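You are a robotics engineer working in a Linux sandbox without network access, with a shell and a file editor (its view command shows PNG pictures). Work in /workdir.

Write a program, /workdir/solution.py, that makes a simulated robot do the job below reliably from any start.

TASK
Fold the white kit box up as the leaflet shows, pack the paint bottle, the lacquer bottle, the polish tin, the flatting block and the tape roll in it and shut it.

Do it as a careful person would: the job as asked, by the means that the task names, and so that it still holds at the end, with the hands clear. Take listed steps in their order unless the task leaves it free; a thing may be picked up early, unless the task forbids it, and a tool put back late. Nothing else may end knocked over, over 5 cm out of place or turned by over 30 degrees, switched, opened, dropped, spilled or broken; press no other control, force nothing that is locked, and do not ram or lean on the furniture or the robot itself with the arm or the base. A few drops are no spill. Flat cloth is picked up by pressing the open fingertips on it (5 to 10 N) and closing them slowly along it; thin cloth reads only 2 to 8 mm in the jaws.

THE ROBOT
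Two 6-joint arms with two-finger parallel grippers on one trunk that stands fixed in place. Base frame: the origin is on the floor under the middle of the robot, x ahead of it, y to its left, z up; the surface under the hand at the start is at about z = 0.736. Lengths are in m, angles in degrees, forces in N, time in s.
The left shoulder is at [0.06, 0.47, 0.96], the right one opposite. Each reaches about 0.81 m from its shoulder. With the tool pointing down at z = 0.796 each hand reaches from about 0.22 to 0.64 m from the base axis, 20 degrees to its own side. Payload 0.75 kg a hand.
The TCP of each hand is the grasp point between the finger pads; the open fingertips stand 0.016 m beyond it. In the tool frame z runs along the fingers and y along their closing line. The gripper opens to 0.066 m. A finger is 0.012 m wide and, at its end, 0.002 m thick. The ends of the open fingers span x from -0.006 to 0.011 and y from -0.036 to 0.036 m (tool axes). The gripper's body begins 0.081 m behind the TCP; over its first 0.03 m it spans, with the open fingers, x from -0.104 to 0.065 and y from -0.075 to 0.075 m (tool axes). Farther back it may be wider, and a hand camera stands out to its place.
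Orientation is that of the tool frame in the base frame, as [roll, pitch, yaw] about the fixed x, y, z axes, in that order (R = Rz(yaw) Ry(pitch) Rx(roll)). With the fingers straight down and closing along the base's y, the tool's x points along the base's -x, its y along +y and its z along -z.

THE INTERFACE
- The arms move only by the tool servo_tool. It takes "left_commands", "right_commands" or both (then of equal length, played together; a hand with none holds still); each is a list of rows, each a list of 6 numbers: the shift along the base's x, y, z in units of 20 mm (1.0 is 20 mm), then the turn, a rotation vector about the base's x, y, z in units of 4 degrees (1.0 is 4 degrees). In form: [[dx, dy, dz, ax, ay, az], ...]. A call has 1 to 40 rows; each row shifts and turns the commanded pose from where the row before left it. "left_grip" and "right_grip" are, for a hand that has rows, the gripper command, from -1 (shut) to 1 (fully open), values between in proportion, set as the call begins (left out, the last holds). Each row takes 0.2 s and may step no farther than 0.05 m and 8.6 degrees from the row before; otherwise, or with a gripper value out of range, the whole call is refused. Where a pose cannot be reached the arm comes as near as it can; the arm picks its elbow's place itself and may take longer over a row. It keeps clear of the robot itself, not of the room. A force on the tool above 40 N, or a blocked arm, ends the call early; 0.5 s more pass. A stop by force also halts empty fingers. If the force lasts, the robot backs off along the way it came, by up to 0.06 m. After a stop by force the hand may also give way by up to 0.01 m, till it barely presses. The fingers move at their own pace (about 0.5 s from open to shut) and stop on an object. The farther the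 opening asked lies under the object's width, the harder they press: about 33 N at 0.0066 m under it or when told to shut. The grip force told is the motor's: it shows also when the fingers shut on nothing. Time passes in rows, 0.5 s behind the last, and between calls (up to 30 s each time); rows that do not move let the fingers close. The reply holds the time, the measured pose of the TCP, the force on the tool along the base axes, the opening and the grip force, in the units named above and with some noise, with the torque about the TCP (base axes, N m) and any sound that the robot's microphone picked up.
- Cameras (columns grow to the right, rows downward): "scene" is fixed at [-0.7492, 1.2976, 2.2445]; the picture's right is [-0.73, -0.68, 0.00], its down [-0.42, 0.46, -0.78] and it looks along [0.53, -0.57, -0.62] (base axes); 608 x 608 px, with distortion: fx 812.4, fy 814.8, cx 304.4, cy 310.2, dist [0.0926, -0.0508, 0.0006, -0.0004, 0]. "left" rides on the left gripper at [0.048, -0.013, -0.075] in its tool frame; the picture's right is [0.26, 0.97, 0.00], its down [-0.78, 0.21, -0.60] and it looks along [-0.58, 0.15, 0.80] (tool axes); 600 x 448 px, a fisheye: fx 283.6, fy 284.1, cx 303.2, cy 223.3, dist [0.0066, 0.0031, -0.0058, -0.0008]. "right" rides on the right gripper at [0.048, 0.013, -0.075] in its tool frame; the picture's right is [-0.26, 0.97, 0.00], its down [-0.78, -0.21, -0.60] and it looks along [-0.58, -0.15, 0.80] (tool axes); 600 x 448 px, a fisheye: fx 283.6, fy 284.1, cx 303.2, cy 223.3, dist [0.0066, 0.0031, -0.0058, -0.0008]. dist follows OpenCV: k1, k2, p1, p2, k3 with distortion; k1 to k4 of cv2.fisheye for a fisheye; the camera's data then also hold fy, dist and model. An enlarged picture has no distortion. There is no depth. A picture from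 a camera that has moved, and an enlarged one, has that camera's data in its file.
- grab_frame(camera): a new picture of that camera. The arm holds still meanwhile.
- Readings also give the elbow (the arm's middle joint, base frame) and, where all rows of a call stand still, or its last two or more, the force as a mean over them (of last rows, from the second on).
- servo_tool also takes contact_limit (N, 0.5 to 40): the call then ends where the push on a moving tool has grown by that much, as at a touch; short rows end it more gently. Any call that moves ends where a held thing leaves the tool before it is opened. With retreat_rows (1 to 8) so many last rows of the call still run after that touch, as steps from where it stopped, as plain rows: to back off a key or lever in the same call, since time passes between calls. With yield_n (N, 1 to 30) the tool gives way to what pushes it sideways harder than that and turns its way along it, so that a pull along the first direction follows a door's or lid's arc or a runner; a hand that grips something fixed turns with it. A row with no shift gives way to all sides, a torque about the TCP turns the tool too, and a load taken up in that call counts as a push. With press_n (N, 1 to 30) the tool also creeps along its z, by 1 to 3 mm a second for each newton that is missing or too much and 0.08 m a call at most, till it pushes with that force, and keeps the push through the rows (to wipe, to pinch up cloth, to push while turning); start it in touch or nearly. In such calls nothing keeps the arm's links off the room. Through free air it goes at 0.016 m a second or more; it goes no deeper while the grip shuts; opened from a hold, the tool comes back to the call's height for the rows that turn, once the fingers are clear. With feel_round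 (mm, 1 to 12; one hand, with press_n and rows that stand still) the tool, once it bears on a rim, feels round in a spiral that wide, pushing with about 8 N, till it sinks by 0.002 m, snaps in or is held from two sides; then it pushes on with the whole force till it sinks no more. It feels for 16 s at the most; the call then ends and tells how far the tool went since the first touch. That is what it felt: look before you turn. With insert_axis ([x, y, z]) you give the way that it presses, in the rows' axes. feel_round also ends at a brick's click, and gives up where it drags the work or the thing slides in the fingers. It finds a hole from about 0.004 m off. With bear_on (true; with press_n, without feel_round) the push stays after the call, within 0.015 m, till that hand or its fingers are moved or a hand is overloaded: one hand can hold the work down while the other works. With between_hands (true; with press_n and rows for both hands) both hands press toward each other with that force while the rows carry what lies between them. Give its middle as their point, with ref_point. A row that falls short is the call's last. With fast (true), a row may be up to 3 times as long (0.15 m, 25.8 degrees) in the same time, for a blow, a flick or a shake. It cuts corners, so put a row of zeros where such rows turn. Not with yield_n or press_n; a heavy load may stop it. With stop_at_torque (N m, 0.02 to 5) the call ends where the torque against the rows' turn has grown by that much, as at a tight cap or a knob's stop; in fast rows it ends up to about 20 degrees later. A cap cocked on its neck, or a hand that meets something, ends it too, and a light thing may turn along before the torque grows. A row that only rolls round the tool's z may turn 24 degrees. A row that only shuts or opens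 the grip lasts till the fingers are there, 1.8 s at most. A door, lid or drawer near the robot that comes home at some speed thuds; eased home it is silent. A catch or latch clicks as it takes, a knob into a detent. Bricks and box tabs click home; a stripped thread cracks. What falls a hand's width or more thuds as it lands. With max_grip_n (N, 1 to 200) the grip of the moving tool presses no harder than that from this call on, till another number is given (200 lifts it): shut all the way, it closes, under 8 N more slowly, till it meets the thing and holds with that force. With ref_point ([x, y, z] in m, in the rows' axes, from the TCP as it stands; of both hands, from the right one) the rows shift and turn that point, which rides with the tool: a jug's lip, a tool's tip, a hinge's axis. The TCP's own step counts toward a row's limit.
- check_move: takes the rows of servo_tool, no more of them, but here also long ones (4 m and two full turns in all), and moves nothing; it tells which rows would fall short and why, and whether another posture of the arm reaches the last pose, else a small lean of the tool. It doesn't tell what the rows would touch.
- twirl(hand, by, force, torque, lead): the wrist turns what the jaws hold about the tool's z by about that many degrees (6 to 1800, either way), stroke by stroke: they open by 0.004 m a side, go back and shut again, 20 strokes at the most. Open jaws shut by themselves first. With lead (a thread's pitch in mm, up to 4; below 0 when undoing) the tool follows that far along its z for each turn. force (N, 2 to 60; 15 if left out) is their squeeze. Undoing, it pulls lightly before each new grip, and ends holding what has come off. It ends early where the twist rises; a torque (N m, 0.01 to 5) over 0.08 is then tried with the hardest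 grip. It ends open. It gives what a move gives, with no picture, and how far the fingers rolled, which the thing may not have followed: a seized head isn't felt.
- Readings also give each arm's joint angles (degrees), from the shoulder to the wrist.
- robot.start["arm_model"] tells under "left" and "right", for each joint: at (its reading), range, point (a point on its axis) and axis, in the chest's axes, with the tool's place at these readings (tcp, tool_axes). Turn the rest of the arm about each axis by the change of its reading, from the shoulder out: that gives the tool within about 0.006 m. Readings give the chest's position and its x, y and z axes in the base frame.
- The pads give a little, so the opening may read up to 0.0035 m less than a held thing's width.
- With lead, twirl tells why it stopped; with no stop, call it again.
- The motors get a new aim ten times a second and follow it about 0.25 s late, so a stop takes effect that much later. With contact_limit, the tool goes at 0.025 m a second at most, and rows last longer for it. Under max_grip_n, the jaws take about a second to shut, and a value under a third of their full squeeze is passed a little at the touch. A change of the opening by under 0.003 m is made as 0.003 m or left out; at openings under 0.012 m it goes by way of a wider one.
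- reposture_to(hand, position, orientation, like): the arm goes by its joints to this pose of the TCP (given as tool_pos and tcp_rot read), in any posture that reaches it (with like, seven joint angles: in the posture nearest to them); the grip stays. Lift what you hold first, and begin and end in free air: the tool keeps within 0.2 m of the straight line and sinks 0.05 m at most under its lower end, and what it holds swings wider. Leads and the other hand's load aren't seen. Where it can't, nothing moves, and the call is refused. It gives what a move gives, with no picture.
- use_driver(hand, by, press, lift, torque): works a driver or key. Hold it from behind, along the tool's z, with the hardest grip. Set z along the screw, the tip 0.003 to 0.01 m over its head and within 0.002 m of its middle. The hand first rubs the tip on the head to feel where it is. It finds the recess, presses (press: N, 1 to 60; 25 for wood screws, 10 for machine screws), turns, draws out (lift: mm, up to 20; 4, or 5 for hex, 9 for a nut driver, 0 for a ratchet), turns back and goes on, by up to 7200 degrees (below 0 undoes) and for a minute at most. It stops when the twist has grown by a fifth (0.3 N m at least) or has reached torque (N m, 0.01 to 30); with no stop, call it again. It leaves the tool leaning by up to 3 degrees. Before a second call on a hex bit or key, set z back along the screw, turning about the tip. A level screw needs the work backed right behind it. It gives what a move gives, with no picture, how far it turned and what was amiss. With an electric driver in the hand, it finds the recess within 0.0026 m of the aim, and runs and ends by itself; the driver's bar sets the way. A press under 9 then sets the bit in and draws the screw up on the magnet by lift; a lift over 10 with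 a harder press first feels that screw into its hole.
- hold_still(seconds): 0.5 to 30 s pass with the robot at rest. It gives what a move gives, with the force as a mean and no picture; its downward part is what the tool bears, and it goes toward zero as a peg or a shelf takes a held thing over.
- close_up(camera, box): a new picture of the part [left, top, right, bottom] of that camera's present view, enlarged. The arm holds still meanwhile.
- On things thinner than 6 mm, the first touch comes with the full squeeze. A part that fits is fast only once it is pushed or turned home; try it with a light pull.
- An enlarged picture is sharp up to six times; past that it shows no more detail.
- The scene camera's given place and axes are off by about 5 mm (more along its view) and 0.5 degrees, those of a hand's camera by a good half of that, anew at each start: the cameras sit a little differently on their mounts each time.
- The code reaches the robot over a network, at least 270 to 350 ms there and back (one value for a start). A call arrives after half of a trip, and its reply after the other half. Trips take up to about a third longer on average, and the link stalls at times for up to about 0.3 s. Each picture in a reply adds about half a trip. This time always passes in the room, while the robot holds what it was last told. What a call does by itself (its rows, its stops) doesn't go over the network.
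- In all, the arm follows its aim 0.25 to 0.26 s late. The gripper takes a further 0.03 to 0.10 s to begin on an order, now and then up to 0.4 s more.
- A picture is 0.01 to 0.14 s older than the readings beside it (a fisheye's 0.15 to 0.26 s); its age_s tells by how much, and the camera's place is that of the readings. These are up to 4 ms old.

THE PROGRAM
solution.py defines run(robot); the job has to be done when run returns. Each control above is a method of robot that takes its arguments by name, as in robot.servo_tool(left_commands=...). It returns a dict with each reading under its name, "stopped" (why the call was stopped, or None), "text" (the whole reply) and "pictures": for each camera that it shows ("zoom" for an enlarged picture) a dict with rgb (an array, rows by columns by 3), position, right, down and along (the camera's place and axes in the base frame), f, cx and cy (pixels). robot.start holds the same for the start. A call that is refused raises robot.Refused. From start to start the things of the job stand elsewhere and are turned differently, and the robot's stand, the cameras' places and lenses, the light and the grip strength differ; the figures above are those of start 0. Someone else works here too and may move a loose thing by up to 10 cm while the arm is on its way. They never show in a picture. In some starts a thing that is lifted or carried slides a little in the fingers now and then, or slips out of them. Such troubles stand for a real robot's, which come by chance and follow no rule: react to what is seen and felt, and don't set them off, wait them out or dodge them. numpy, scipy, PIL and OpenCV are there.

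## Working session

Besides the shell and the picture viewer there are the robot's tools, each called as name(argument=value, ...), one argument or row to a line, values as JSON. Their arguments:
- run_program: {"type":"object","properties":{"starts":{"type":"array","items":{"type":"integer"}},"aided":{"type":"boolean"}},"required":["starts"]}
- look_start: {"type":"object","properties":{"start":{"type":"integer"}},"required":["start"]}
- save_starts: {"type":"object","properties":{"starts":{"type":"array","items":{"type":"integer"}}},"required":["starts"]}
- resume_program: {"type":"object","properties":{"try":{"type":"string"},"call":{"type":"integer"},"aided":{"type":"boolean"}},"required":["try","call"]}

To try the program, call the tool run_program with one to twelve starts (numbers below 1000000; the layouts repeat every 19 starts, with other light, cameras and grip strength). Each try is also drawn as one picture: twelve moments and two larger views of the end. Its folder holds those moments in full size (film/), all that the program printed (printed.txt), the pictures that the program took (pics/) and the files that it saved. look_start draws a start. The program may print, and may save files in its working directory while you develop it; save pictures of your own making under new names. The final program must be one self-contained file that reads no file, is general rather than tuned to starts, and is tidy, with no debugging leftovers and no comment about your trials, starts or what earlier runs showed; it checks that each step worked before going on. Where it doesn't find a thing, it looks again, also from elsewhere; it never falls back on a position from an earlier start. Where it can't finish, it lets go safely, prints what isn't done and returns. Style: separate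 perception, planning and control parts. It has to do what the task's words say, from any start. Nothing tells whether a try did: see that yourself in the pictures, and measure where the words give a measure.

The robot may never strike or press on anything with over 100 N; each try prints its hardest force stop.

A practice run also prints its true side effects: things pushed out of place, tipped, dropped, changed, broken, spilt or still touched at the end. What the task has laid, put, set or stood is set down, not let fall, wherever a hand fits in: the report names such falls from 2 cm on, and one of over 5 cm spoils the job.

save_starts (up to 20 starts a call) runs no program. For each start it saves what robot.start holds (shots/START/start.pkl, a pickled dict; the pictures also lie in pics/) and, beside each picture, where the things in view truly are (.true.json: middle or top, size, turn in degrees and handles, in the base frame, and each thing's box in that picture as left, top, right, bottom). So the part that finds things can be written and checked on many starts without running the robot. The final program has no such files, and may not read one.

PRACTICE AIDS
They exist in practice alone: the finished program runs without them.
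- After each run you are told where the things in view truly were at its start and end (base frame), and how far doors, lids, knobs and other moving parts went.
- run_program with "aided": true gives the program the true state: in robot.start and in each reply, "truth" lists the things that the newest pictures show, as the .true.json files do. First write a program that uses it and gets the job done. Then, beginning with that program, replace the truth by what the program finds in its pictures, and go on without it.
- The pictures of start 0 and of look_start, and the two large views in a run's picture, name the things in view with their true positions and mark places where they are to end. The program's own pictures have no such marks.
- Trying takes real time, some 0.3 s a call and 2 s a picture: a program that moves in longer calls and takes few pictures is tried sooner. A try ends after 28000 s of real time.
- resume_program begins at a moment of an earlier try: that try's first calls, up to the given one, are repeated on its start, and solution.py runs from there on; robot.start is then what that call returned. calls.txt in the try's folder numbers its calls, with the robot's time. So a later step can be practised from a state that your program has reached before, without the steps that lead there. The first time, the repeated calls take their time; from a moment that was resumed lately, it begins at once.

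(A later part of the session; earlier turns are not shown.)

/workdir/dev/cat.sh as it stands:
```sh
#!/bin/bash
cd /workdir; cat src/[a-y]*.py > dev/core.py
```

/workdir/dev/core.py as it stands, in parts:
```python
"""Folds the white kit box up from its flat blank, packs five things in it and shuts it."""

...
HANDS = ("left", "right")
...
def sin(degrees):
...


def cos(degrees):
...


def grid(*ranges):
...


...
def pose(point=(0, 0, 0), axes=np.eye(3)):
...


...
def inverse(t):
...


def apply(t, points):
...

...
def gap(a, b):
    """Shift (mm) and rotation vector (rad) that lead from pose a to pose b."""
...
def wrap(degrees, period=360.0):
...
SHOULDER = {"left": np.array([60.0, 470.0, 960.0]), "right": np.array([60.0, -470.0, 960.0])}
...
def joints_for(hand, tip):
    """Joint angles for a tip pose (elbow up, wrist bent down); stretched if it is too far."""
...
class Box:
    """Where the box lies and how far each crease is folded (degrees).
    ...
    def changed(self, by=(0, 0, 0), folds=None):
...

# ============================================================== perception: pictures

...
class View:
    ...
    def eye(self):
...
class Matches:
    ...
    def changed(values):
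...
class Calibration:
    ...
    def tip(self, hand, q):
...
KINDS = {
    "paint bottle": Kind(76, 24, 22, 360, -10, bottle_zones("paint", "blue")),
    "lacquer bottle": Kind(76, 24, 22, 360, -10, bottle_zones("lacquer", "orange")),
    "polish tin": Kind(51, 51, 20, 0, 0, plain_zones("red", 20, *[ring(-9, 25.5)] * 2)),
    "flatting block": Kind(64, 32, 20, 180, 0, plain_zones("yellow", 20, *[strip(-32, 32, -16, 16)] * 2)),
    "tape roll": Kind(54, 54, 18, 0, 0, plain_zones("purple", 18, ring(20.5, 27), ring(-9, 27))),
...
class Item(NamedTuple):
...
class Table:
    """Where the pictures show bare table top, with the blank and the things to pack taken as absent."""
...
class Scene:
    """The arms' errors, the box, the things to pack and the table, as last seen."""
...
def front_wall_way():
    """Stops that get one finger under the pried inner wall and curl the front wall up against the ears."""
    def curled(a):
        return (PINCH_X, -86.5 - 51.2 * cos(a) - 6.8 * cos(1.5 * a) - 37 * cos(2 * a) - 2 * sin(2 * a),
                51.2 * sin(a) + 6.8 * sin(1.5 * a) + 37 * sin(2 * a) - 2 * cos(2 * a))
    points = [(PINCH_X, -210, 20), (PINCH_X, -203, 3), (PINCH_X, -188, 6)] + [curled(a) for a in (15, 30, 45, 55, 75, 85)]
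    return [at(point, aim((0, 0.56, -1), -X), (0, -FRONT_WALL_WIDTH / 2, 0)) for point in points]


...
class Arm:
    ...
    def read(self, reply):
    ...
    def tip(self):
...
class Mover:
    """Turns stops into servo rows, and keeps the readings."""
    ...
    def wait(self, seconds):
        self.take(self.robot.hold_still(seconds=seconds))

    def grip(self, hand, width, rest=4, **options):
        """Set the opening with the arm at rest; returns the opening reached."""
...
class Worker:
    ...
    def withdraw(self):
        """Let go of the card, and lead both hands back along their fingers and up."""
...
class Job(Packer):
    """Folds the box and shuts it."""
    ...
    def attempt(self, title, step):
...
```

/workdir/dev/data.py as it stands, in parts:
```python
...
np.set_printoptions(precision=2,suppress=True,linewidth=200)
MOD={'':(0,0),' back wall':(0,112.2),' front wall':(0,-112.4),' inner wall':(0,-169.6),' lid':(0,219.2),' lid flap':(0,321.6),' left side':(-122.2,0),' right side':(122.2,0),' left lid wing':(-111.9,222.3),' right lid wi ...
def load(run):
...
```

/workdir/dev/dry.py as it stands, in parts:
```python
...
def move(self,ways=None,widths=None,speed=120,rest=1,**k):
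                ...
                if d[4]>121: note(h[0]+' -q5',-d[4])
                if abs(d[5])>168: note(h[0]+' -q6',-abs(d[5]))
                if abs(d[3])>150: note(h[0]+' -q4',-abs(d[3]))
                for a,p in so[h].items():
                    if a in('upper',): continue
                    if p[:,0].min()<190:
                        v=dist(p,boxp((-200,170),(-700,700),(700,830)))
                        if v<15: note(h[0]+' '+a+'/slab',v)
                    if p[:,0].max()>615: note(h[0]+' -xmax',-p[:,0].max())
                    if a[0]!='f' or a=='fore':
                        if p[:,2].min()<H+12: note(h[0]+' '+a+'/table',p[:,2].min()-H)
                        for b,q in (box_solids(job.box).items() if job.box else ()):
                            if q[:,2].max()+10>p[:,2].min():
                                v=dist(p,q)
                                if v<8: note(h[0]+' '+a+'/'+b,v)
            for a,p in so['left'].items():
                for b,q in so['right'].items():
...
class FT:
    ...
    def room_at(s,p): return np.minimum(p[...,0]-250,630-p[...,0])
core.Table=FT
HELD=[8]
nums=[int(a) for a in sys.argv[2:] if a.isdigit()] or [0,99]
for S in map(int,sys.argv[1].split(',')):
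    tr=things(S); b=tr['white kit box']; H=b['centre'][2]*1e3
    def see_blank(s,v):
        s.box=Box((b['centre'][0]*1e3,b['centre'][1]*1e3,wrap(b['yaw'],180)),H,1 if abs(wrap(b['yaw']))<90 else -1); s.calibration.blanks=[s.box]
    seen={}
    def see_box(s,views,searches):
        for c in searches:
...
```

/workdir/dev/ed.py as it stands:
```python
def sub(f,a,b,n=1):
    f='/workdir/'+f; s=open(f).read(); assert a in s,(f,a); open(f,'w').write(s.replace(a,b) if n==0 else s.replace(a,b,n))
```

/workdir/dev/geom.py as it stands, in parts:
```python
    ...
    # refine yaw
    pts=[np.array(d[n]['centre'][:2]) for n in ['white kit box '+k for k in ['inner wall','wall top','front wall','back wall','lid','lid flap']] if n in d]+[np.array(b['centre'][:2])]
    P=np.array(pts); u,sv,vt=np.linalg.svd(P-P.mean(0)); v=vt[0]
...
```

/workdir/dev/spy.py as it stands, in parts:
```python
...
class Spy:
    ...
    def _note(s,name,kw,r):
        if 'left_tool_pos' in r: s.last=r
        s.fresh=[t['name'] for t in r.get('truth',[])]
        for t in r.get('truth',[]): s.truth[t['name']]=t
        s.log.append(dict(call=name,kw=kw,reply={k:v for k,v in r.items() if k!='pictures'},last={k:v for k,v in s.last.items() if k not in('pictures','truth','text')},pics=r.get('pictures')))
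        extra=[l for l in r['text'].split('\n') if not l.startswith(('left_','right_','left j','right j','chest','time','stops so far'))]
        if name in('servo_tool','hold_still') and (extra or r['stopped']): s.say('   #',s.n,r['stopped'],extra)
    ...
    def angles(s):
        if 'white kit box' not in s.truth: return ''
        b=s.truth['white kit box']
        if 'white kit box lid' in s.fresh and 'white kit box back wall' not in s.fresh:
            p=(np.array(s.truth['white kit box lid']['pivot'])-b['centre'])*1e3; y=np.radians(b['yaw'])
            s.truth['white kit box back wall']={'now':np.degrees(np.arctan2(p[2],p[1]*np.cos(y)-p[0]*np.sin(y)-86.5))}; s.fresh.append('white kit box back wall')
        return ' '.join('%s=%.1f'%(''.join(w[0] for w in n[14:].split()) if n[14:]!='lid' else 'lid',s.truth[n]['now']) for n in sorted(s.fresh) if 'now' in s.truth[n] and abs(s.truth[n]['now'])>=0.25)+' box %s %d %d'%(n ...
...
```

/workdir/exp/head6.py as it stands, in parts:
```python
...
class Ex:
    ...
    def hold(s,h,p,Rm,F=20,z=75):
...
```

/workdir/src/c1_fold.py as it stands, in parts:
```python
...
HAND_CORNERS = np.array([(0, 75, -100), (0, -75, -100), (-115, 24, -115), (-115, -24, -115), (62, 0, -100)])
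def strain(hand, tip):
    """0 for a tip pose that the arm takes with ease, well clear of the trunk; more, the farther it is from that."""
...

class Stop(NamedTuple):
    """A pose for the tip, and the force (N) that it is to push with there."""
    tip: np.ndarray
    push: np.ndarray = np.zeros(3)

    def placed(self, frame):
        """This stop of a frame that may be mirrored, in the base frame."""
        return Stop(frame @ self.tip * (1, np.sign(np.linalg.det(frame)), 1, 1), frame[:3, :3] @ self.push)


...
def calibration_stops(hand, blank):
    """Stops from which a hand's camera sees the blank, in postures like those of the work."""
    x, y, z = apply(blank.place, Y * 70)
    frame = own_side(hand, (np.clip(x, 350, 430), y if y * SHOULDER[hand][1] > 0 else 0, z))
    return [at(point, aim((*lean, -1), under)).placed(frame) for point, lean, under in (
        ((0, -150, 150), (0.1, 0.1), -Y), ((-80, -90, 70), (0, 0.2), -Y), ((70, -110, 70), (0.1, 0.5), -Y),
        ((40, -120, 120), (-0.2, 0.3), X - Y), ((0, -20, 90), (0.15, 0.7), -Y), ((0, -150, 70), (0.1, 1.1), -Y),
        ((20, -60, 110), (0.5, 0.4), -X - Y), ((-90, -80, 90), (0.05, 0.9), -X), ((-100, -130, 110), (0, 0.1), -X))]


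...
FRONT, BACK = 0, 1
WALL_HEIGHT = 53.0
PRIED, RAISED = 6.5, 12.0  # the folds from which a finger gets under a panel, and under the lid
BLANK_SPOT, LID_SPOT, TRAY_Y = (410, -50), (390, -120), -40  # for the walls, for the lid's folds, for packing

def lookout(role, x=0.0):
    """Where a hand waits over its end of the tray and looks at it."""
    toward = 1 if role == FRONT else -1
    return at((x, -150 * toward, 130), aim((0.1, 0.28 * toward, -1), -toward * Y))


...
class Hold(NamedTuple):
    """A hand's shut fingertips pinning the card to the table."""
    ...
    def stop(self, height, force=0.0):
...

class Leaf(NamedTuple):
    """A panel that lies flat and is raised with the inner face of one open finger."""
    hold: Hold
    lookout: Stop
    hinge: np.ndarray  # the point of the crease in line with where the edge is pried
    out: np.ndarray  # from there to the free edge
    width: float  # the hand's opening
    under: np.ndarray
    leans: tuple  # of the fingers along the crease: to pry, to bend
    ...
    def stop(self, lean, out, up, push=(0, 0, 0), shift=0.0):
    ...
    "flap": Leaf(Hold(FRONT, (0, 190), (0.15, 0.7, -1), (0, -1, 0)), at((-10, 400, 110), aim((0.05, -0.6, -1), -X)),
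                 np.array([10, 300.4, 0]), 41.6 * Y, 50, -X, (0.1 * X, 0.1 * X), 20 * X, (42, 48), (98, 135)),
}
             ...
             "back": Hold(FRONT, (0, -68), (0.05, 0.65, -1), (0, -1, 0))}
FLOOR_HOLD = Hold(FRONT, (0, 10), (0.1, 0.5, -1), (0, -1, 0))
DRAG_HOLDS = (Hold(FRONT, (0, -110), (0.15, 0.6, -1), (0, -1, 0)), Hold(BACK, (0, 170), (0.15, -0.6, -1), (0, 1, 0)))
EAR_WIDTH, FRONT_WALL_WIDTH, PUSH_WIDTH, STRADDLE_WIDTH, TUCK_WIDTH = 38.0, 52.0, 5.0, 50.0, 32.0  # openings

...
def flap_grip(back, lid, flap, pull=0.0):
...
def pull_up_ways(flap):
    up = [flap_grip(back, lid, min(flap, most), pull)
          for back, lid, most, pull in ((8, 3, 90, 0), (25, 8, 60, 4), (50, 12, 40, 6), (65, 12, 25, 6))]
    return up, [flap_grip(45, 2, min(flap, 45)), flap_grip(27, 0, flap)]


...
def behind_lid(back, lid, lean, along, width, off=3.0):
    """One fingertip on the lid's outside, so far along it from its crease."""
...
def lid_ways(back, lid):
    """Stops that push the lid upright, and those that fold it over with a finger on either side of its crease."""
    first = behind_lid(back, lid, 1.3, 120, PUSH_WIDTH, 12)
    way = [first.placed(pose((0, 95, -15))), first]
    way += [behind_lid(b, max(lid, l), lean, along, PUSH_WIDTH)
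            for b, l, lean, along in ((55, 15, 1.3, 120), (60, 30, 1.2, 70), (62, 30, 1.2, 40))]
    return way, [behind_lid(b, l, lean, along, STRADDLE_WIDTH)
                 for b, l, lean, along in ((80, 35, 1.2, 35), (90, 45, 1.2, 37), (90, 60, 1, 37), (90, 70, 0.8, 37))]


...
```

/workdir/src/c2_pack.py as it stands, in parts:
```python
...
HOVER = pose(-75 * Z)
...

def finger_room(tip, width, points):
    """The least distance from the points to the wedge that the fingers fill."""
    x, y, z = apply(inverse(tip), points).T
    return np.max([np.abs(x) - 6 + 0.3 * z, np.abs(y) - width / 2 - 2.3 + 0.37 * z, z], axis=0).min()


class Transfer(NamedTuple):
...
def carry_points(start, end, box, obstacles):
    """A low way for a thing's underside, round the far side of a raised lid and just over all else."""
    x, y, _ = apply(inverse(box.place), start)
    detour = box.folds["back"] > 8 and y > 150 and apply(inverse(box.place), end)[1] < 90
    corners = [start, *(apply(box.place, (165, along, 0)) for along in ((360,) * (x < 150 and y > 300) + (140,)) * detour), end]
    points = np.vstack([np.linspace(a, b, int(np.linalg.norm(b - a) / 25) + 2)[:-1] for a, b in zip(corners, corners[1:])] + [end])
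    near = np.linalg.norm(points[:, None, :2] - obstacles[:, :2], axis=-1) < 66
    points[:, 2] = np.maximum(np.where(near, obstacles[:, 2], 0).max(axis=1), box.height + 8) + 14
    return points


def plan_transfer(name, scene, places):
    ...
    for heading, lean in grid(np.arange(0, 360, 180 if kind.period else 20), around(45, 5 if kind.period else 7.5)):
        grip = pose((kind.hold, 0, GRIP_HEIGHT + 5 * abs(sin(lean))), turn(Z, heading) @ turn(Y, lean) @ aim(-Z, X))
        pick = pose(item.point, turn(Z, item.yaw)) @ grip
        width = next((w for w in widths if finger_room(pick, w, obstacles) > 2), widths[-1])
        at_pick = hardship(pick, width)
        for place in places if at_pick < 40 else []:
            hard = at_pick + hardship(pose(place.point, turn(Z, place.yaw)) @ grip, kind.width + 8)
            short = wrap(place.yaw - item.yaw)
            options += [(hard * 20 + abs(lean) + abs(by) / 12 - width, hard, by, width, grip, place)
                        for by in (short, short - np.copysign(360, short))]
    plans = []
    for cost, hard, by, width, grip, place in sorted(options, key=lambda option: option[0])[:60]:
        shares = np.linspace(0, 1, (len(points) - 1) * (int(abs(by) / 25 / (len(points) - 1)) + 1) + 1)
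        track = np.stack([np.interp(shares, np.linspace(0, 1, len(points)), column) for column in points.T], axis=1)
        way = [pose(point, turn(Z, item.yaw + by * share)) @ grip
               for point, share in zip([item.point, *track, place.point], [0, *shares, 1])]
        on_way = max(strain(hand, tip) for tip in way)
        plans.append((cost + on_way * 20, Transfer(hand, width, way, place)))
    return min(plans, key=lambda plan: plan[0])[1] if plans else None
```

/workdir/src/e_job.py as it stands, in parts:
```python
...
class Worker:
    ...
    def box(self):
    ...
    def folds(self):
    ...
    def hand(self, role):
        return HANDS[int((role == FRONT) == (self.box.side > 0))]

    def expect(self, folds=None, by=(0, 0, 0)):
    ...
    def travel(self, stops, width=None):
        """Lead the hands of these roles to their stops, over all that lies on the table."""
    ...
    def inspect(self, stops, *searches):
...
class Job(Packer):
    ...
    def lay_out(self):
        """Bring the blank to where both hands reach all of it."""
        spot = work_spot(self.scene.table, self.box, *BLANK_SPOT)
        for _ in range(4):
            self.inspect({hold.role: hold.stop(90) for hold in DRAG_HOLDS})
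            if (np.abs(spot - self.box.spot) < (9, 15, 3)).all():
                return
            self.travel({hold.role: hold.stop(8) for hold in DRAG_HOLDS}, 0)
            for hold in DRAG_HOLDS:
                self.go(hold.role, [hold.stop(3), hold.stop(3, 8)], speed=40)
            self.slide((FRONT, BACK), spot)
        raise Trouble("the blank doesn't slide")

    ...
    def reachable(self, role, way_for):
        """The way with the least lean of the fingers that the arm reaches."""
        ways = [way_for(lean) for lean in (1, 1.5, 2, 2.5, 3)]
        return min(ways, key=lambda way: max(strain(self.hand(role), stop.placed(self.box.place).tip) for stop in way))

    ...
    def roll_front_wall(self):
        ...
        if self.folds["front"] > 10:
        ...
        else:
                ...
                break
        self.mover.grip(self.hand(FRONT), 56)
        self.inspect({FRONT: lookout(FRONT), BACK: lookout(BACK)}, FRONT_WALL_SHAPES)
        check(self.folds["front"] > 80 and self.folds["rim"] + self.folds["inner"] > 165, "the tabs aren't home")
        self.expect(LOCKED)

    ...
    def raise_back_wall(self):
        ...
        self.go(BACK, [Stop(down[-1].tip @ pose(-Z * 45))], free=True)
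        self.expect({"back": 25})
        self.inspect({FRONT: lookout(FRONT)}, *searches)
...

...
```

```bash
cd /workdir && PYTHONPATH=dev python3 - <<'EOF'
from ed import sub
sub('src/c2_pack.py','''    detour = box.folds["back"] > 8 and y > 150 and apply(inverse(box.place), end)[1] < 90
    corners = [start, *(apply(box.place, (165, along, 0)) for along in ((360,) * (x < 150 and y > 300) + (140,)) * detour), end]
''','''    corners = [start, end]
    if box.folds["back"] > 8 and y > 150:
        corners[1:1] = apply(box.place, [(165, 360, 0), (165, 140, 0)] if x < 150 and y > 300 else [(165, 140, 0)])
''')
sub('src/c1_fold.py','20 * X, (42, 48)','45 * X, (42, 48)')
sub('src/c1_fold.py','FLOOR_HOLD = Hold(FRONT, (0, 10)','FLOOR_HOLD = Hold(FRONT, (0, 20)')
sub('src/e_job.py','''        self.mover.grip(self.hand(FRONT), 56)
''','''        self.mover.grip(self.hand(FRONT), 56)
        self.travel({BACK: lookout(BACK)})
''')
EOF
dev/cat.sh; time python3 dev/dry.py 6 9 99 v 2>&1 | cut -c1-260
```

```text
START 6
0 find the blank and the things 70
1 make room 70
2 lay the blank out 83
3 fold side+ 130
4 fold side- 179
5 fold front ear- 215
6 fold front ear+ 243
7 fold back ear- 279
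8 fold back ear+ 307
9 lock the front wall 404
10 shift the tray 417
  !! fold_leaf:1428/pry:1408/pin:1288 {'r cam/back ear-': 7}
11 fold wing+ 465
  !! fold_leaf:1428/pry:1408/pin:1287/travel:1267/travel:1214 {'r cam/back ear-': 7}
12 fold wing- 506
  !! fold_leaf:1428/pry:1416 {'l rail/r mount': 15}
13 fold flap 548
  !! raise_back_wall:1516/pin:1288 {'r cam/inner': 7}
  !! raise_back_wall:1525/inspect:1282/travel:1267/travel:1214 {'r cam/inner': 7}
14 raise the back wall 594
15 pack the polish tin 629
16 pack the lacquer bottle 667
17 pack the paint bottle 697
  !! pack:1375/transfer:1353/travel:1220 {'l mount/flap': 2}
  !! pack:1375/transfer:1355 {'l mount/flap': 0}
  !! pack:1375/transfer:1358 {'l mount/flap': 0, 'l -xmax': -618, 'l mount/wing+': 5, 'l -q6': -179}
18 pack the flatting block 735
  !! pack:1375/transfer:1351/approach:1341/travel:1220 {'l -xmax': -627}
  !! pack:1375/transfer:1358 {'l -xmax': -630, 'l rail/flap': 7, 'l rail/wing+': 0}
19 pack the tape roll 777
  !! shut:1537 {'l rail/lid': 1}
20 shut the lid 836
real	0m4.990s
user	0m5.126s
sys	0m0.034s
```

```bash
cd /workdir && PYTHONPATH=dev python3 - <<'EOF'
from ed import sub
f='src/c2_pack.py'
sub(f,'''def finger_room(tip, width, points):
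    """The least distance from the points to the wedge that the fingers fill."""
    x, y, z = apply(inverse(tip), points).T
    return np.max([np.abs(x) - 6 + 0.3 * z, np.abs(y) - width / 2 - 2.3 + 0.37 * z, z], axis=0).min()
''','''def hand_room(tip, width, points):
    """The least distance from the points to the wedge that the fingers fill, to their rail and to the bracket."""
    x, y, z = apply(inverse(tip), points).T
    parts = ((np.abs(x) - 6 + 0.3 * z, np.abs(y) - width / 2 - 2.3 + 0.37 * z, z),
             (np.abs(x) - 35, np.abs(y) - 85, z + 82), (np.abs(x + 28) - 100, np.abs(y) - 35, z + 82))
    return np.max(parts, axis=1).min()
''')
sub(f,'finger_room','hand_room',0)
sub(f,'''        on_way = max(strain(hand, tip) for tip in way)
''','''        on_way = way_strain(hand, way) + max(-min(hand_room(tip, kind.width, obstacles) for tip in way[1:-1:2]), 0)
''')
sub(f,'''    plans = []
    for cost, hard, by, width, grip, place in sorted(options, key=lambda option: option[0])[:60]:
''','''    best, best_cost = None, np.inf
    for cost, by, width, grip, place in sorted(options, key=lambda option: option[0]):
        if cost > best_cost:
            break
''')
sub(f,'- width, hard, by, width','- width, by, width')
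sub(f,'''        plans.append((cost + on_way * 20, Transfer(hand, width, way, place)))
    return min(plans, key=lambda plan: plan[0])[1] if plans else None
''','''        if cost + on_way * 20 < best_cost:
            best, best_cost = Transfer(hand, width, way, place), cost + on_way * 20
    return best
''')
f='src/c1_fold.py'
sub(f,'''class Stop(''','''def way_strain(hand, tips):
    rolls = [joints_for(hand, tip)[5] for tip in tips]
    return max(strain(hand, tip) for tip in tips) + 100 * (np.abs(np.diff(rolls)) > np.pi).any()


class Stop(''')
sub(f,'flap_grip(27, 0, flap)]','flap_grip(30, 0, flap), flap_grip(16, 0, flap)]')
sub(f,'''    first = behind_lid(back, lid, 1.3, 120, PUSH_WIDTH, 12)
    way = [first.placed(pose((0, 95, -15))), first]
    way += [behind_lid(b, max(lid, l), lean, along, PUSH_WIDTH)
            for b, l, lean, along in ((55, 15, 1.3, 120), (60, 30, 1.2, 70), (62, 30, 1.2, 40))]
''','''    first = behind_lid(back, lid, 1.3, 148, PUSH_WIDTH, 16)
    way = [first.placed(pose(Y * 60)), first]
    way += [behind_lid(max(back, b), max(lid, l), lean, along, PUSH_WIDTH)
            for b, l, lean, along in ((36, 0, 1.5, 135), (55, 15, 1.2, 120), (60, 30, 1.2, 70), (62, 30, 1.2, 40))]
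''')
sub(f,'6.5, 12.0','6.5, 11.0')
f='src/e_job.py'
sub(f,'''key=lambda way: max(strain(self.hand(role), stop.placed(self.box.place).tip) for stop in way))''','''key=lambda way: way_strain(self.hand(role), [stop.placed(self.box.place).tip for stop in way]))''')
sub(f,'self.expect({"back": 25})','self.expect({"back": 18})')
EOF
dev/cat.sh; sed -i 's/>615: note/>632: note/' dev/dry.py; time python3 dev/dry.py 6 14 99 2>&1 | cut -c1-260;  time python3 dev/dry.py 0,1,2,3,4,5,7,8,9,10,11,12,13,14,15,16,17,18 0 2 2>&1 | cut -c1-220
```

```text
START 6
  !! raise_back_wall:1526/pin:1298 {'r cam/inner': 7}
  !! raise_back_wall:1535/inspect:1292/travel:1277/travel:1224 {'r cam/inner': 7}
  !! pack:1385/transfer:1365 {'l q5': 11}
  !! pack:1385/transfer:1368 {'l q5': 17}
  !! shut:1547 {'l rail/lid': 1}
START 0
  !! lay_out:1407/travel:1277/travel:1230 {'r q5': 16}
  !! lay_out:1409 {'r q5': 16}
START 1
  !! lay_out:1407/travel:1277/travel:1230 {'l q5': 11}
  !! lay_out:1409 {'l q5': 11}
  !! lay_out:1410/slide:1396 {'l q5': 13}
START 2
  !! lay_out:1404/inspect:1292/travel:1277/travel:1230 {'r q5': 13}
  !! lay_out:1407/travel:1277/travel:1230 {'r q5': 4}
  !! lay_out:1409 {'r q5': 5}
  !! lay_out:1410/slide:1396 {'r q5': 9}
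START 3
  !! find_all:1331/travel:1230 {'l q5': 16}
  !! clear_ground:1381/transfer:1368 {'r -xmax': -651}
  !! clear_ground:1381/transfer:1370 {'r -xmax': -651}
  !! clear_ground:1381/transfer:1372 {'r -xmax': -651}
  !! clear_ground:1381/transfer:1361/approach:1351/travel:1230 {'r -xmax': -652}
  !! clear_ground:1381/transfer:1363/travel:1230 {'r -xmax': -634}
  !! clear_ground:1381/transfer:1365 {'r -xmax': -642}
  !! clear_ground:1381/transfer:1368 {'r -xmax': -642}
START 4
  !! lay_out:1407/travel:1277/travel:1230 {'l q5': 7}
  !! lay_out:1409 {'l q5': 7}
  !! lay_out:1410/slide:1396 {'l q5': 10}
START 5
  !! clear_ground:1381/transfer:1368 {'l -xmax': -670}
  !! clear_ground:1381/transfer:1370 {'l -xmax': -670}
  !! clear_ground:1381/transfer:1372 {'l -xmax': -670}
  !! clear_ground:1381/transfer:1361/approach:1351/travel:1230 {'l -xmax': -653}
START 7
  !! lay_out:1407/travel:1277/travel:1230 {'l q5': 17}
  !! lay_out:1409 {'l q5': 17}
START 8
START 9
START 10
START 11
  !! clear_ground:1381/transfer:1361/approach:1351/travel:1230 {'r -xmax': -653}
  !! clear_ground:1381/transfer:1363/travel:1230 {'r -xmax': -653}
  !! clear_ground:1381/transfer:1365 {'r -xmax': -653}
  !! clear_ground:1381/transfer:1368 {'r -xmax': -670}
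  !! clear_ground:1381/transfer:1370 {'r -xmax': -670}
  !! clear_ground:1381/transfer:1372 {'r -xmax': -670}
  !! clear_ground:1381/transfer:1361/approach:1350/travel:1230 {'r -xmax': -650}
  !! lay_out:1404/inspect:1292/travel:1277/travel:1230 {'r q5': 14}
  !! lay_out:1407/travel:1277/travel:1230 {'r q5': 7}
  !! lay_out:1409 {'r q5': 8}
  !! lay_out:1410/slide:1396 {'r q5': 11}
START 12
  !! lay_out:1407/travel:1277/travel:1230 {'r q5': 15}
  !! lay_out:1409 {'r q5': 15}
START 13
  !! lay_out:1404/inspect:1292/travel:1277/travel:1230 {'r q5': 14}
  !! lay_out:1407/travel:1277/travel:1230 {'r q5': 7}
  !! lay_out:1409 {'r q5': 7}
  !! lay_out:1410/slide:1396 {'r q5': 11}
START 14
START 15
START 16
START 17
START 18
  !! find_all:1331/travel:1230 {'l q5': 9}
  !! find_all:1331/travel:1230 {'l q5': 12}
  !! lay_out:1404/inspect:1292/travel:1277/travel:1230 {'l q5': 6}
  !! lay_out:1407/travel:1277/travel:1230 {'l q5': 7, 'l -q6': -179, 'l -q4': -164}
  !! lay_out:1409 {'l -q4': -165}
  !! lay_out:1410/slide:1396 {'l -q6': -180, 'l -q4': -156, 'l q5': 16}
real	0m3.348s
user	0m3.477s
sys	0m0.048s

real	0m22.698s
user	0m22.538s
sys	0m0.075s
```

```bash
cd /workdir && PYTHONPATH=dev python3 - <<'EOF'
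from ed import sub
f='src/c1_fold.py'
sub(f,'''DRAG_HOLDS = (Hold(FRONT, (0, -110), (0.15, 0.6, -1), (0, -1, 0)), Hold(BACK, (0, 170), (0.15, -0.6, -1), (0, 1, 0)))
''','')
sub(f,'''class Leaf(''','''def drag_hold(role, blank, spot):
    """The easiest hold with which a hand slides its end of the blank to the spot."""
    y, toward = (-110, 1) if role == FRONT else (170, -1)
    places = [blank.changed((spot - blank.spot) * share).place for share in (0, 0.5, 1)]

    def cost(hold):
        tips = [hold.stop(height).placed(place).tip for place in places for height in (0, 90)]
        return way_strain(hand_for(role, blank), tips) + np.hypot(hold.along[0] - 0.1, hold.along[1] - 0.3 * toward)

    return min((Hold(role, (x, y), (lean_x, lean_y * toward, -1), (0, -toward, 0))
                for x, lean_x, lean_y in grid([0, -50], [-0.1, 0.1, 0.3, 0.5], [0.1, 0.3, 0.5, 0.7, 0.9])), key=cost)


class Leaf(''')
sub(f,'''def lookout(''','''def hand_for(role, box):
    return "right" if (role == FRONT) == (box.side > 0) else "left"


def lookout(''')
sub(f,'''y if y * SHOULDER[hand][1] > 0 else 0, z))''','''np.clip(y, -60, 60) if y * SHOULDER[hand][1] > 0 else 0, z))''')
f='src/e_job.py'
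sub(f,'''HANDS[int((role == FRONT) == (self.box.side > 0))]''','hand_for(role, self.box)')
sub(f,'''            self.inspect({hold.role: hold.stop(90) for hold in DRAG_HOLDS})''','''            holds = [drag_hold(role, self.box, spot) for role in (FRONT, BACK)]
            self.inspect({hold.role: hold.stop(90) for hold in holds})''')
sub(f,'DRAG_HOLDS','holds',0)
f='src/c2_pack.py'
sub(f,'''        return strain(hand, tip) + strain(hand, tip @ HOVER) + 2 * max(2 - hand_room(tip, width, obstacles), 0)
''','''        corners = apply(tip, HAND_CORNERS)
        over_clutter = (scene.table.room_at(corners[corners[:, 0] > 560]) == 0).any()
        return (strain(hand, tip) + strain(hand, tip @ HOVER) + 8 * over_clutter
                + 2 * max(2 - hand_room(tip, width, obstacles), 0))
''')
EOF
dev/cat.sh; cat >> dev/dry.py <<'EOF'
EOF
python3 - <<'EOF'
s=open('/workdir/dev/dry.py').read()
s=s.replace("HELD=[8]\n","""HELD=[8]
import time
def pt(name,scene,places,f=core.plan_transfer):
    t=time.time(); p=f(name,scene,places)
    if 't' in sys.argv and ON[0] and p and getattr(pt,'last',0)!=(name,T0[0]//60): print('   ',name,scene.items[name].point[:2],round(scene.items[name].yaw),'->',p.place.point[:2],p.hand[0],p.width,'lean',round(np.degrees(np.arccos(-p.way[0][2,2]))),[np.degrees(joints_for(p.hand,p.way[k]))[[1,3,4,5]] for k in (0,-1)],len(p.way),'%.1fs'%(time.time()-t)); pt.last=(name,T0[0]//60)
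    return p
core.plan_transfer=pt
""")
open('/workdir/dev/dry.py','w').write(s)
EOF
time python3 dev/dry.py 0,1,2,3,4,5,7,8,9,10,11,12,13,14,15,16,17,18 0 2 2>&1 | cut -c1-220 | tr '\n' ' '; python3 dev/dry.py 6,7 15 19 t | cut -c1-200
```

```text
START 0 START 1 START 2 START 3   !! clear_ground:1400/transfer:1387 {'r -xmax': -651}   !! clear_ground:1400/transfer:1389 {'r -xmax': -651}   !! clear_ground:1400/transfer:1391 {'r -xmax': -651}   !! clear_ground:1400/transfer:1380/approach:1370/travel:1249 {'r -xmax': -652}   !! clear_ground:1400/transfer:1382/travel:1249 {'r -xmax': -634}   !! clear_ground:1400/transfer:1384 {'r -xmax': -642}   !! clear_ground:1400/transfer:1387 {'r -xmax': -642} START 4 START 5   !! clear_ground:1400/transfer:1387 {'l -xmax': -670}   !! clear_ground:1400/transfer:1389 {'l -xmax': -670}   !! clear_ground:1400/transfer:1391 {'l -xmax': -670}   !! clear_ground:1400/transfer:1380/approach:1370/travel:1249 {'l -xmax': -653} START 7 START 8 START 9 START 10 START 11   !! clear_ground:1400/transfer:1380/approach:1370/travel:1249 {'r -xmax': -653}   !! clear_ground:1400/transfer:1382/travel:1249 {'r -xmax': -653}   !! clear_ground:1400/transfer:1384 {'r -xmax': -653}   !! clear_ground:1400/transfer:1387 {'r -xmax': -670}   !! clear_ground:1400/transfer:1389 {'r -xmax': -670}   !! clear_ground:1400/transfer:1391 {'r -xmax': -670}   !! clear_ground:1400/transfer:1380/approach:1369/travel:1249 {'r -xmax': -650} START 12 START 13 START 14 START 15 START 16 START 17 START 18   !! find_all:1350/travel:1249 {'l q5': 16} START 6
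    polish tin [ 490. -340.] 131 -> [435. -70.] r 66.0 lean 0 [array([37.,  0., 48., 65.]), array([ 53.,   0.,  65., 137.])] 15 0.2s
    polish tin [ 490. -340.] 131 -> [435. -70.] r 66.0 lean 0 [array([37.,  0., 48., 65.]), array([ 53.,   0.,  65., 137.])] 15 0.2s
    lacquer bottle [ 384. -455.] -91 -> [378. -67.] r 48 lean 0 [array([ 22.,  -0.,  32., -84.]), array([ 48.,  -0.,  60., -37.])] 19 0.0s
    paint bottle [ 350. -336.] -85 -> [332. -67.] r 48 lean 0 [array([ 22.,  -0.,  32., -68.]), array([ 44.,  -0.,  55., -33.])] 14 0.0s
    flatting block [283. 336.] -37 -> [432.  -7.] l 42 lean 10 [array([12., -6., 11., 13.]), array([61., -7., 65., 43.])] 30 0.1s
  !! pack:1404/transfer:1384 {'l q5': 11}
  !! pack:1404/transfer:1387 {'l q5': 17}
    tape roll [444. 369.] 100 -> [355.   2.] l 66.0 lean 15 [array([ 29., -25.,  36.,  93.]), array([ 46., -12.,  45.,  43.])] 26 0.2s
START 7
    polish tin [ 258. -351.] -64 -> [435.   4.] r 66.0 lean 8 [array([ 14., -19.,  23., 119.]), array([ 64.,   5.,  69., -42.])] 31 0.1s
  !! pack:1404/transfer:1387 {'r -xmax': -659, 'r cam/wing+': 7}
    lacquer bottle [ 334. -531.] -17 -> [378.   7.] r 48 lean 5 [array([16., -1., 18.,  6.]), array([ 55.,   3.,  61., -37.])] 34 0.1s
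    lacquer bottle [ 334. -531.] -17 -> [378.   7.] r 48 lean 5 [array([16., -1., 18.,  6.]), array([ 55.,   3.,  61., -37.])] 34 0.1s
  !! pack:1404/transfer:1387 {'r -xmax': -652}
    paint bottle [ 380. -348.] 126 -> [332.   7.] r 48 lean 15 [array([  28.,   20.,   43., -131.]), array([ 45.,  12.,  42., -42.])] 30 0.1s
  !! pack:1404/transfer:1387 {'r -xmax': -647, 'r -q2': -67}
    flatting block [512. 312.] 119 -> [432.  67.] l 56 lean 0 [array([42.,  0., 52., 41.]), array([55.,  0., 65., 42.])] 14 0.0s
    tape roll [390. 360.] 57 -> [355.  76.] l 66.0 lean 0 [array([ 25.,   0.,  33., 104.]), array([44.,  0., 54., 37.])] 15 0.2s
real	0m25.218s
user	0m25.173s
sys	0m0.055s
```

```bash
cd /workdir && df -h . | tail -1; du -sh runs; ls runs/056_start1/pics | head -12; head -8 runs/056_start1/calls.txt; cat runs/056_start1/pics/$(ls runs/056_start1/pics | grep json | tail -1) | head -c 600
```

```text
/dev/vda        252G  2.6G   79G   4% /
1.1G	runs
000_left.json
000_left.png
000_right.json
000_right.png
000_scene.json
000_scene.png
002_left.json
002_left.png
003_right.json
003_right.png
006_left.json
006_left.png
1 2.9 s servo_tool
2 3.3 s grab_frame
3 3.8 s grab_frame
4 6.0 s servo_tool
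5 6.4 s grab_frame
6 6.9 s grab_frame
7 11.4 s servo_tool
8 11.8 s grab_frame
{"position": [0.5543, -0.3183, 0.8797], "right": [-0.0435, 0.9915, 0.1224], "down": [0.4394, -0.0911, 0.8937], "along": [0.8973, 0.0927, -0.4317], "f": 283.6, "cx": 303.2, "cy": 223.3, "fy": 284.1, "dist": [0.0066, 0.0031, -0.0058, -0.0008], "model": "fisheye", "age_s": 0.247}
```

```bash
cd /workdir && cat > dev/footer.py <<'EOF'


# ---------------------------------------------------------------- dev only
import pickle, sys, time, glob, traceback, copy
np.set_printoptions(precision=1, suppress=True, linewidth=200)
SHORT = {"side": "s", "front ear": "fe", "back ear": "be", "wing": "w"}
def short(n): return SHORT[n[:-1]] + n[-1] if n[-1] in "+-" else n
def true_box(truth, fresh=None):
    b = truth.get("white kit box")
    if not b: return None
    side = 1 if abs(wrap(b["yaw"])) < 90 else -1
    names = {"front": "front wall", "rim": "wall top", "inner": "inner wall", "back": "back wall", "lid": "lid", "flap": "lid flap"}
    for sign, word in zip("+-", ("right", "left")[::side]):
        names |= {"side" + sign: word + " side", "front ear" + sign: word + " front ear", "back ear" + sign: word + " back ear", "wing" + sign: word + " lid wing"}
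    folds = {n: truth["white kit box " + t]["now"] for n, t in names.items() if "white kit box " + t in truth}
    stale = {n for n, t in names.items() if fresh is not None and "white kit box " + t not in fresh}
    if fresh and "white kit box lid" in fresh and "back" in stale:
        p = (np.array(truth["white kit box lid"]["pivot"]) - b["centre"]) * 1e3
        folds["back"] = float(np.degrees(np.arctan2(p[2], p[1] * cos(b["yaw"]) - p[0] * sin(b["yaw"]) - 86.5))); stale.discard("back")
    return dict(spot=[b["centre"][0] * 1e3, b["centre"][1] * 1e3, wrap(b["yaw"], 180)], height=b["centre"][2] * 1e3, side=side, folds=folds, tilt=b["tilt"], stale=stale)
class Spy:
    def __init__(s, robot):
        s._r = robot; s.start = robot.start; s.Refused = robot.Refused; s.log = []; s.truth = {}; s.f = open("log.txt", "w"); s.n = 0; s.n0 = 0; s.t = 0; s.shown = {}
        s._note("start", {}, robot.start)
    def say(s, *a): s.f.write(" ".join(" ".join(map(str, a)).split()).replace("[ ", "[") + "\n"); s.f.flush()
    def _note(s, name, kw, r):
        s.t = r.get("time", s.t); s.last = r
        s.fresh = [t["name"] for t in r.get("truth", [])]
        for t in r.get("truth", []): s.truth[t["name"]] = t
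        s.log.append(dict(call=name, kw=kw, reply={k: v for k, v in r.items() if k != "pictures"}))
        extra = [l for l in r["text"].split("\n") if not l.startswith(("left_", "right_", "left j", "right j", "chest", "time", "stops so far"))]
        if name in ("servo_tool", "hold_still") and extra: s.say("   #", s.n + s.n0, str(extra)[:130])
    def __getattr__(s, name):
        def call(**kw):
            r = getattr(s._r, name)(**kw); s.n += 1; s._note(name, kw, r); return r
        return call
    def changes(s):
        b = true_box(s.truth, s.fresh)
        if not b: return ""
        now = {short(n): a for n, a in b["folds"].items() if n not in b["stale"]} | {"box": np.r_[b["spot"], b["tilt"]]}
        now |= {n.split()[0]: np.r_[np.array(s.truth[n]["centre"]) * 1e3, s.truth[n]["yaw"], s.truth[n]["tilt"]] for n in KINDS if n in s.truth}
        out = []
        for n, a in now.items():
            if np.abs(a - s.shown.get(n, 0)).max() > 1.5: s.shown[n] = a; out.append("%s=%s" % (n, np.round(a).astype(int)))
        return " ".join(out)
def dump_box(b): return b and (b.spot.copy(), b.height, b.side, dict(b.folds))
def dump_view(v): return dict(hand=v.hand, q=v.q, place=v.place, n=v.n, picture=v.picture)
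def run(robot):
    d = Spy(robot); job = Job(d); m = job.mover; sc = job.scene; looks = []; states = []
    def tag(): 
        f = sys._getframe(2); out = []
        while f:
            if f.f_code.co_name in ("attempt", "run"): break
            if f.f_code.co_name not in ("go", "move", "<lambda>") and f.f_code.co_name not in out: out.append(f.f_code.co_name)
            f = f.f_back
        return "/".join(out[:2][::-1])
    def move(ways=None, widths=None, **k):
        try: Mover.move(m, ways, widths, **k)
        finally:
            B = job.box.place if job.box else np.eye(4); o = ""
            for h in sorted(set(ways or {}) | set(widths or {})):
                a = m.arms[h]; o += " %s%s e%s F%s w%.0f" % (h[0], apply(inverse(B), a.tip[:3, 3]).round().astype(int), (B[:3, :3].T @ gap(a.goal.tip, a.tip)[0]).round().astype(int), a.force.round().astype(int), a.width)
            d.say(d.n + d.n0, tag(), o, "|", d.changes())
    def view(hand):
        v = Mover.view(m, hand); v.n = d.n; v.picture = {k: x for k, x in d.last["pictures"][hand].items() if k != "rgb"}; return v
    m.move, m.view = move, view
    fits = []
    def fit(*a, f=fit_box): r = f(*a); fits.append(r[1]); return r
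    globals()["fit_box"] = fit
    globals()["print"] = lambda *a, p=print: (d.say("PRINT", *a), p(*a))
    def see_box(views, searches):
        before = dump_box(sc.box); fits.clear(); t = time.process_time(); ok = Scene.see_box(sc, views, searches); b = true_box(d.truth, d.fresh)
        names = sorted({n for c in searches for n in c[0]})
        d.say("  LOOK", [v.n for v in views], "ok" if ok else "BAD", "fit", np.round(np.array(fits[1::2]) * 100).astype(int), sc.box.spot, "d%s" % (sc.box.spot - b["spot"]) if b else "",
              *("%s=%.0f" % (short(n), sc.box.folds[n]) + ("(%.0f%s)" % (b["folds"].get(n, -99), "?" * (n in b["stale"])) if b else "") for n in names), "%.1fs" % (time.process_time() - t))
        looks.append(dict(kind="box", views=[dump_view(v) for v in views], before=before, after=dump_box(sc.box), searches=searches, truth=b, ok=ok)); return ok
    def see_item(name, views, reach=None):
        before = sc.items.get(name); ok = Scene.see_item(sc, name, views, reach); i = sc.items.get(name); t = d.truth.get(name)
        d.say("  ITEM", name, views[0].n, "ok" if ok else "BAD", *((i.point, round(i.yaw), "%.2f" % i.score) if ok else ()), *(("d", i.point[:2] - np.array(t["centre"][:2]) * 1e3, round(wrap(i.yaw - t["yaw"], KINDS[name].period or .1))) if ok and t else ()))
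        looks.append(dict(kind=name, views=[dump_view(v) for v in views], before=before and tuple(before), after=i and tuple(i), box=dump_box(sc.box), reach=reach, truth=t, ok=ok)); return ok
    sc.see_box, sc.see_item = see_box, see_item
    KEEP = ("command", "lead", "planned", "doubt")
    if RESUME:
        st = [x for x in pickle.load(open("/workdir/runs/%s/states.pkl" % RESUME, "rb")) if x["k"] == FIRST][-1]
        sc.box = Box(*st["box"]); sc.items = {n: Item(*i) for n, i in st["items"].items()}; sc.calibration.errors = st["errors"]
        sc.table = Table.__new__(Table); sc.table.__dict__ = st["table"]; job.pinned = st["pinned"] and Hold(*st["pinned"]); d.n0 = st["n"]; d.truth = st["truth"] | d.truth
        for h in HANDS:
            for k in KEEP: setattr(m.arms[h], k, st[h][k])
            m.arms[h].goal = Stop(*st[h]["goal"])
        if "left_tool_pos" not in robot.start: [m.arms[h].read(st["reply"]) for h in HANDS]
    try:
        steps = job.steps()
        for k in range(FIRST, len(steps) + 1):
            if sc.table: states.append(copy.deepcopy(dict(k=k, n=d.n + d.n0, box=dump_box(sc.box), items={n: tuple(i) for n, i in sc.items.items()}, errors=sc.calibration.errors, pinned=job.pinned and tuple(job.pinned), truth=d.truth,
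                reply=[l["reply"] for l in d.log if "left_tool_pos" in l["reply"]][-1], **{h: {x: getattr(m.arms[h], x) for x in KEEP} | {"goal": tuple(m.arms[h].goal)} for h in HANDS})) | dict(table=sc.table.__dict__))
            if k > LAST or k == len(steps): break
            d.say("==", k, steps[k][0], "call", d.n + d.n0, "t=%.0f" % d.t)
            if not job.attempt(*steps[k]): print("FAILED", k, steps[k][0]); break
        if LAST > 50:
            with suppress(Trouble): job.withdraw()
        d.say("== END t=%.0f" % d.t)
    except Exception: d.say(traceback.format_exc()); print("CRASH", traceback.format_exc()[-400:])
    finally:
        for n, x in (("log", d.log), ("looks", looks), ("states", states)): pickle.dump(x, open(n + ".pkl", "wb"))
_spy_init = Spy.__init__
def _init(s, robot):
    _spy_init(s, robot)
    if RESUME and "left_tool_pos" not in robot.start:
        s.start = [x for x in pickle.load(open("/workdir/runs/%s/states.pkl" % RESUME, "rb")) if x["k"] == FIRST][-1]["reply"]; s.log.append(dict(call="x", kw={}, reply=s.start))
Spy.__init__ = _init
EOF
cat > dev/mk.sh <<'EOF'
#!/bin/bash
# mk.sh            -> final solution.py ;  mk.sh FIRST LAST [RUN_to_resume] -> dev build with logging (prints the call to resume from)
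cd /workdir; cat src/[a-y]*.py > dev/core.py; cp dev/core.py solution.py
if [ -n "$1" ]; then (echo; echo "FIRST, LAST, RESUME = $1, $2, '$3'"; cat dev/footer.py) >> solution.py; fi
[ -n "$3" ] && python3 -c "
import pickle; print('call',[x['n'] for x in pickle.load(open('/workdir/runs/$3/states.pkl','rb')) if x['k']==$1])"
python3 -m py_compile solution.py
EOF
chmod +x dev/mk.sh; dev/mk.sh 0 4
```

```text
(no output)
```

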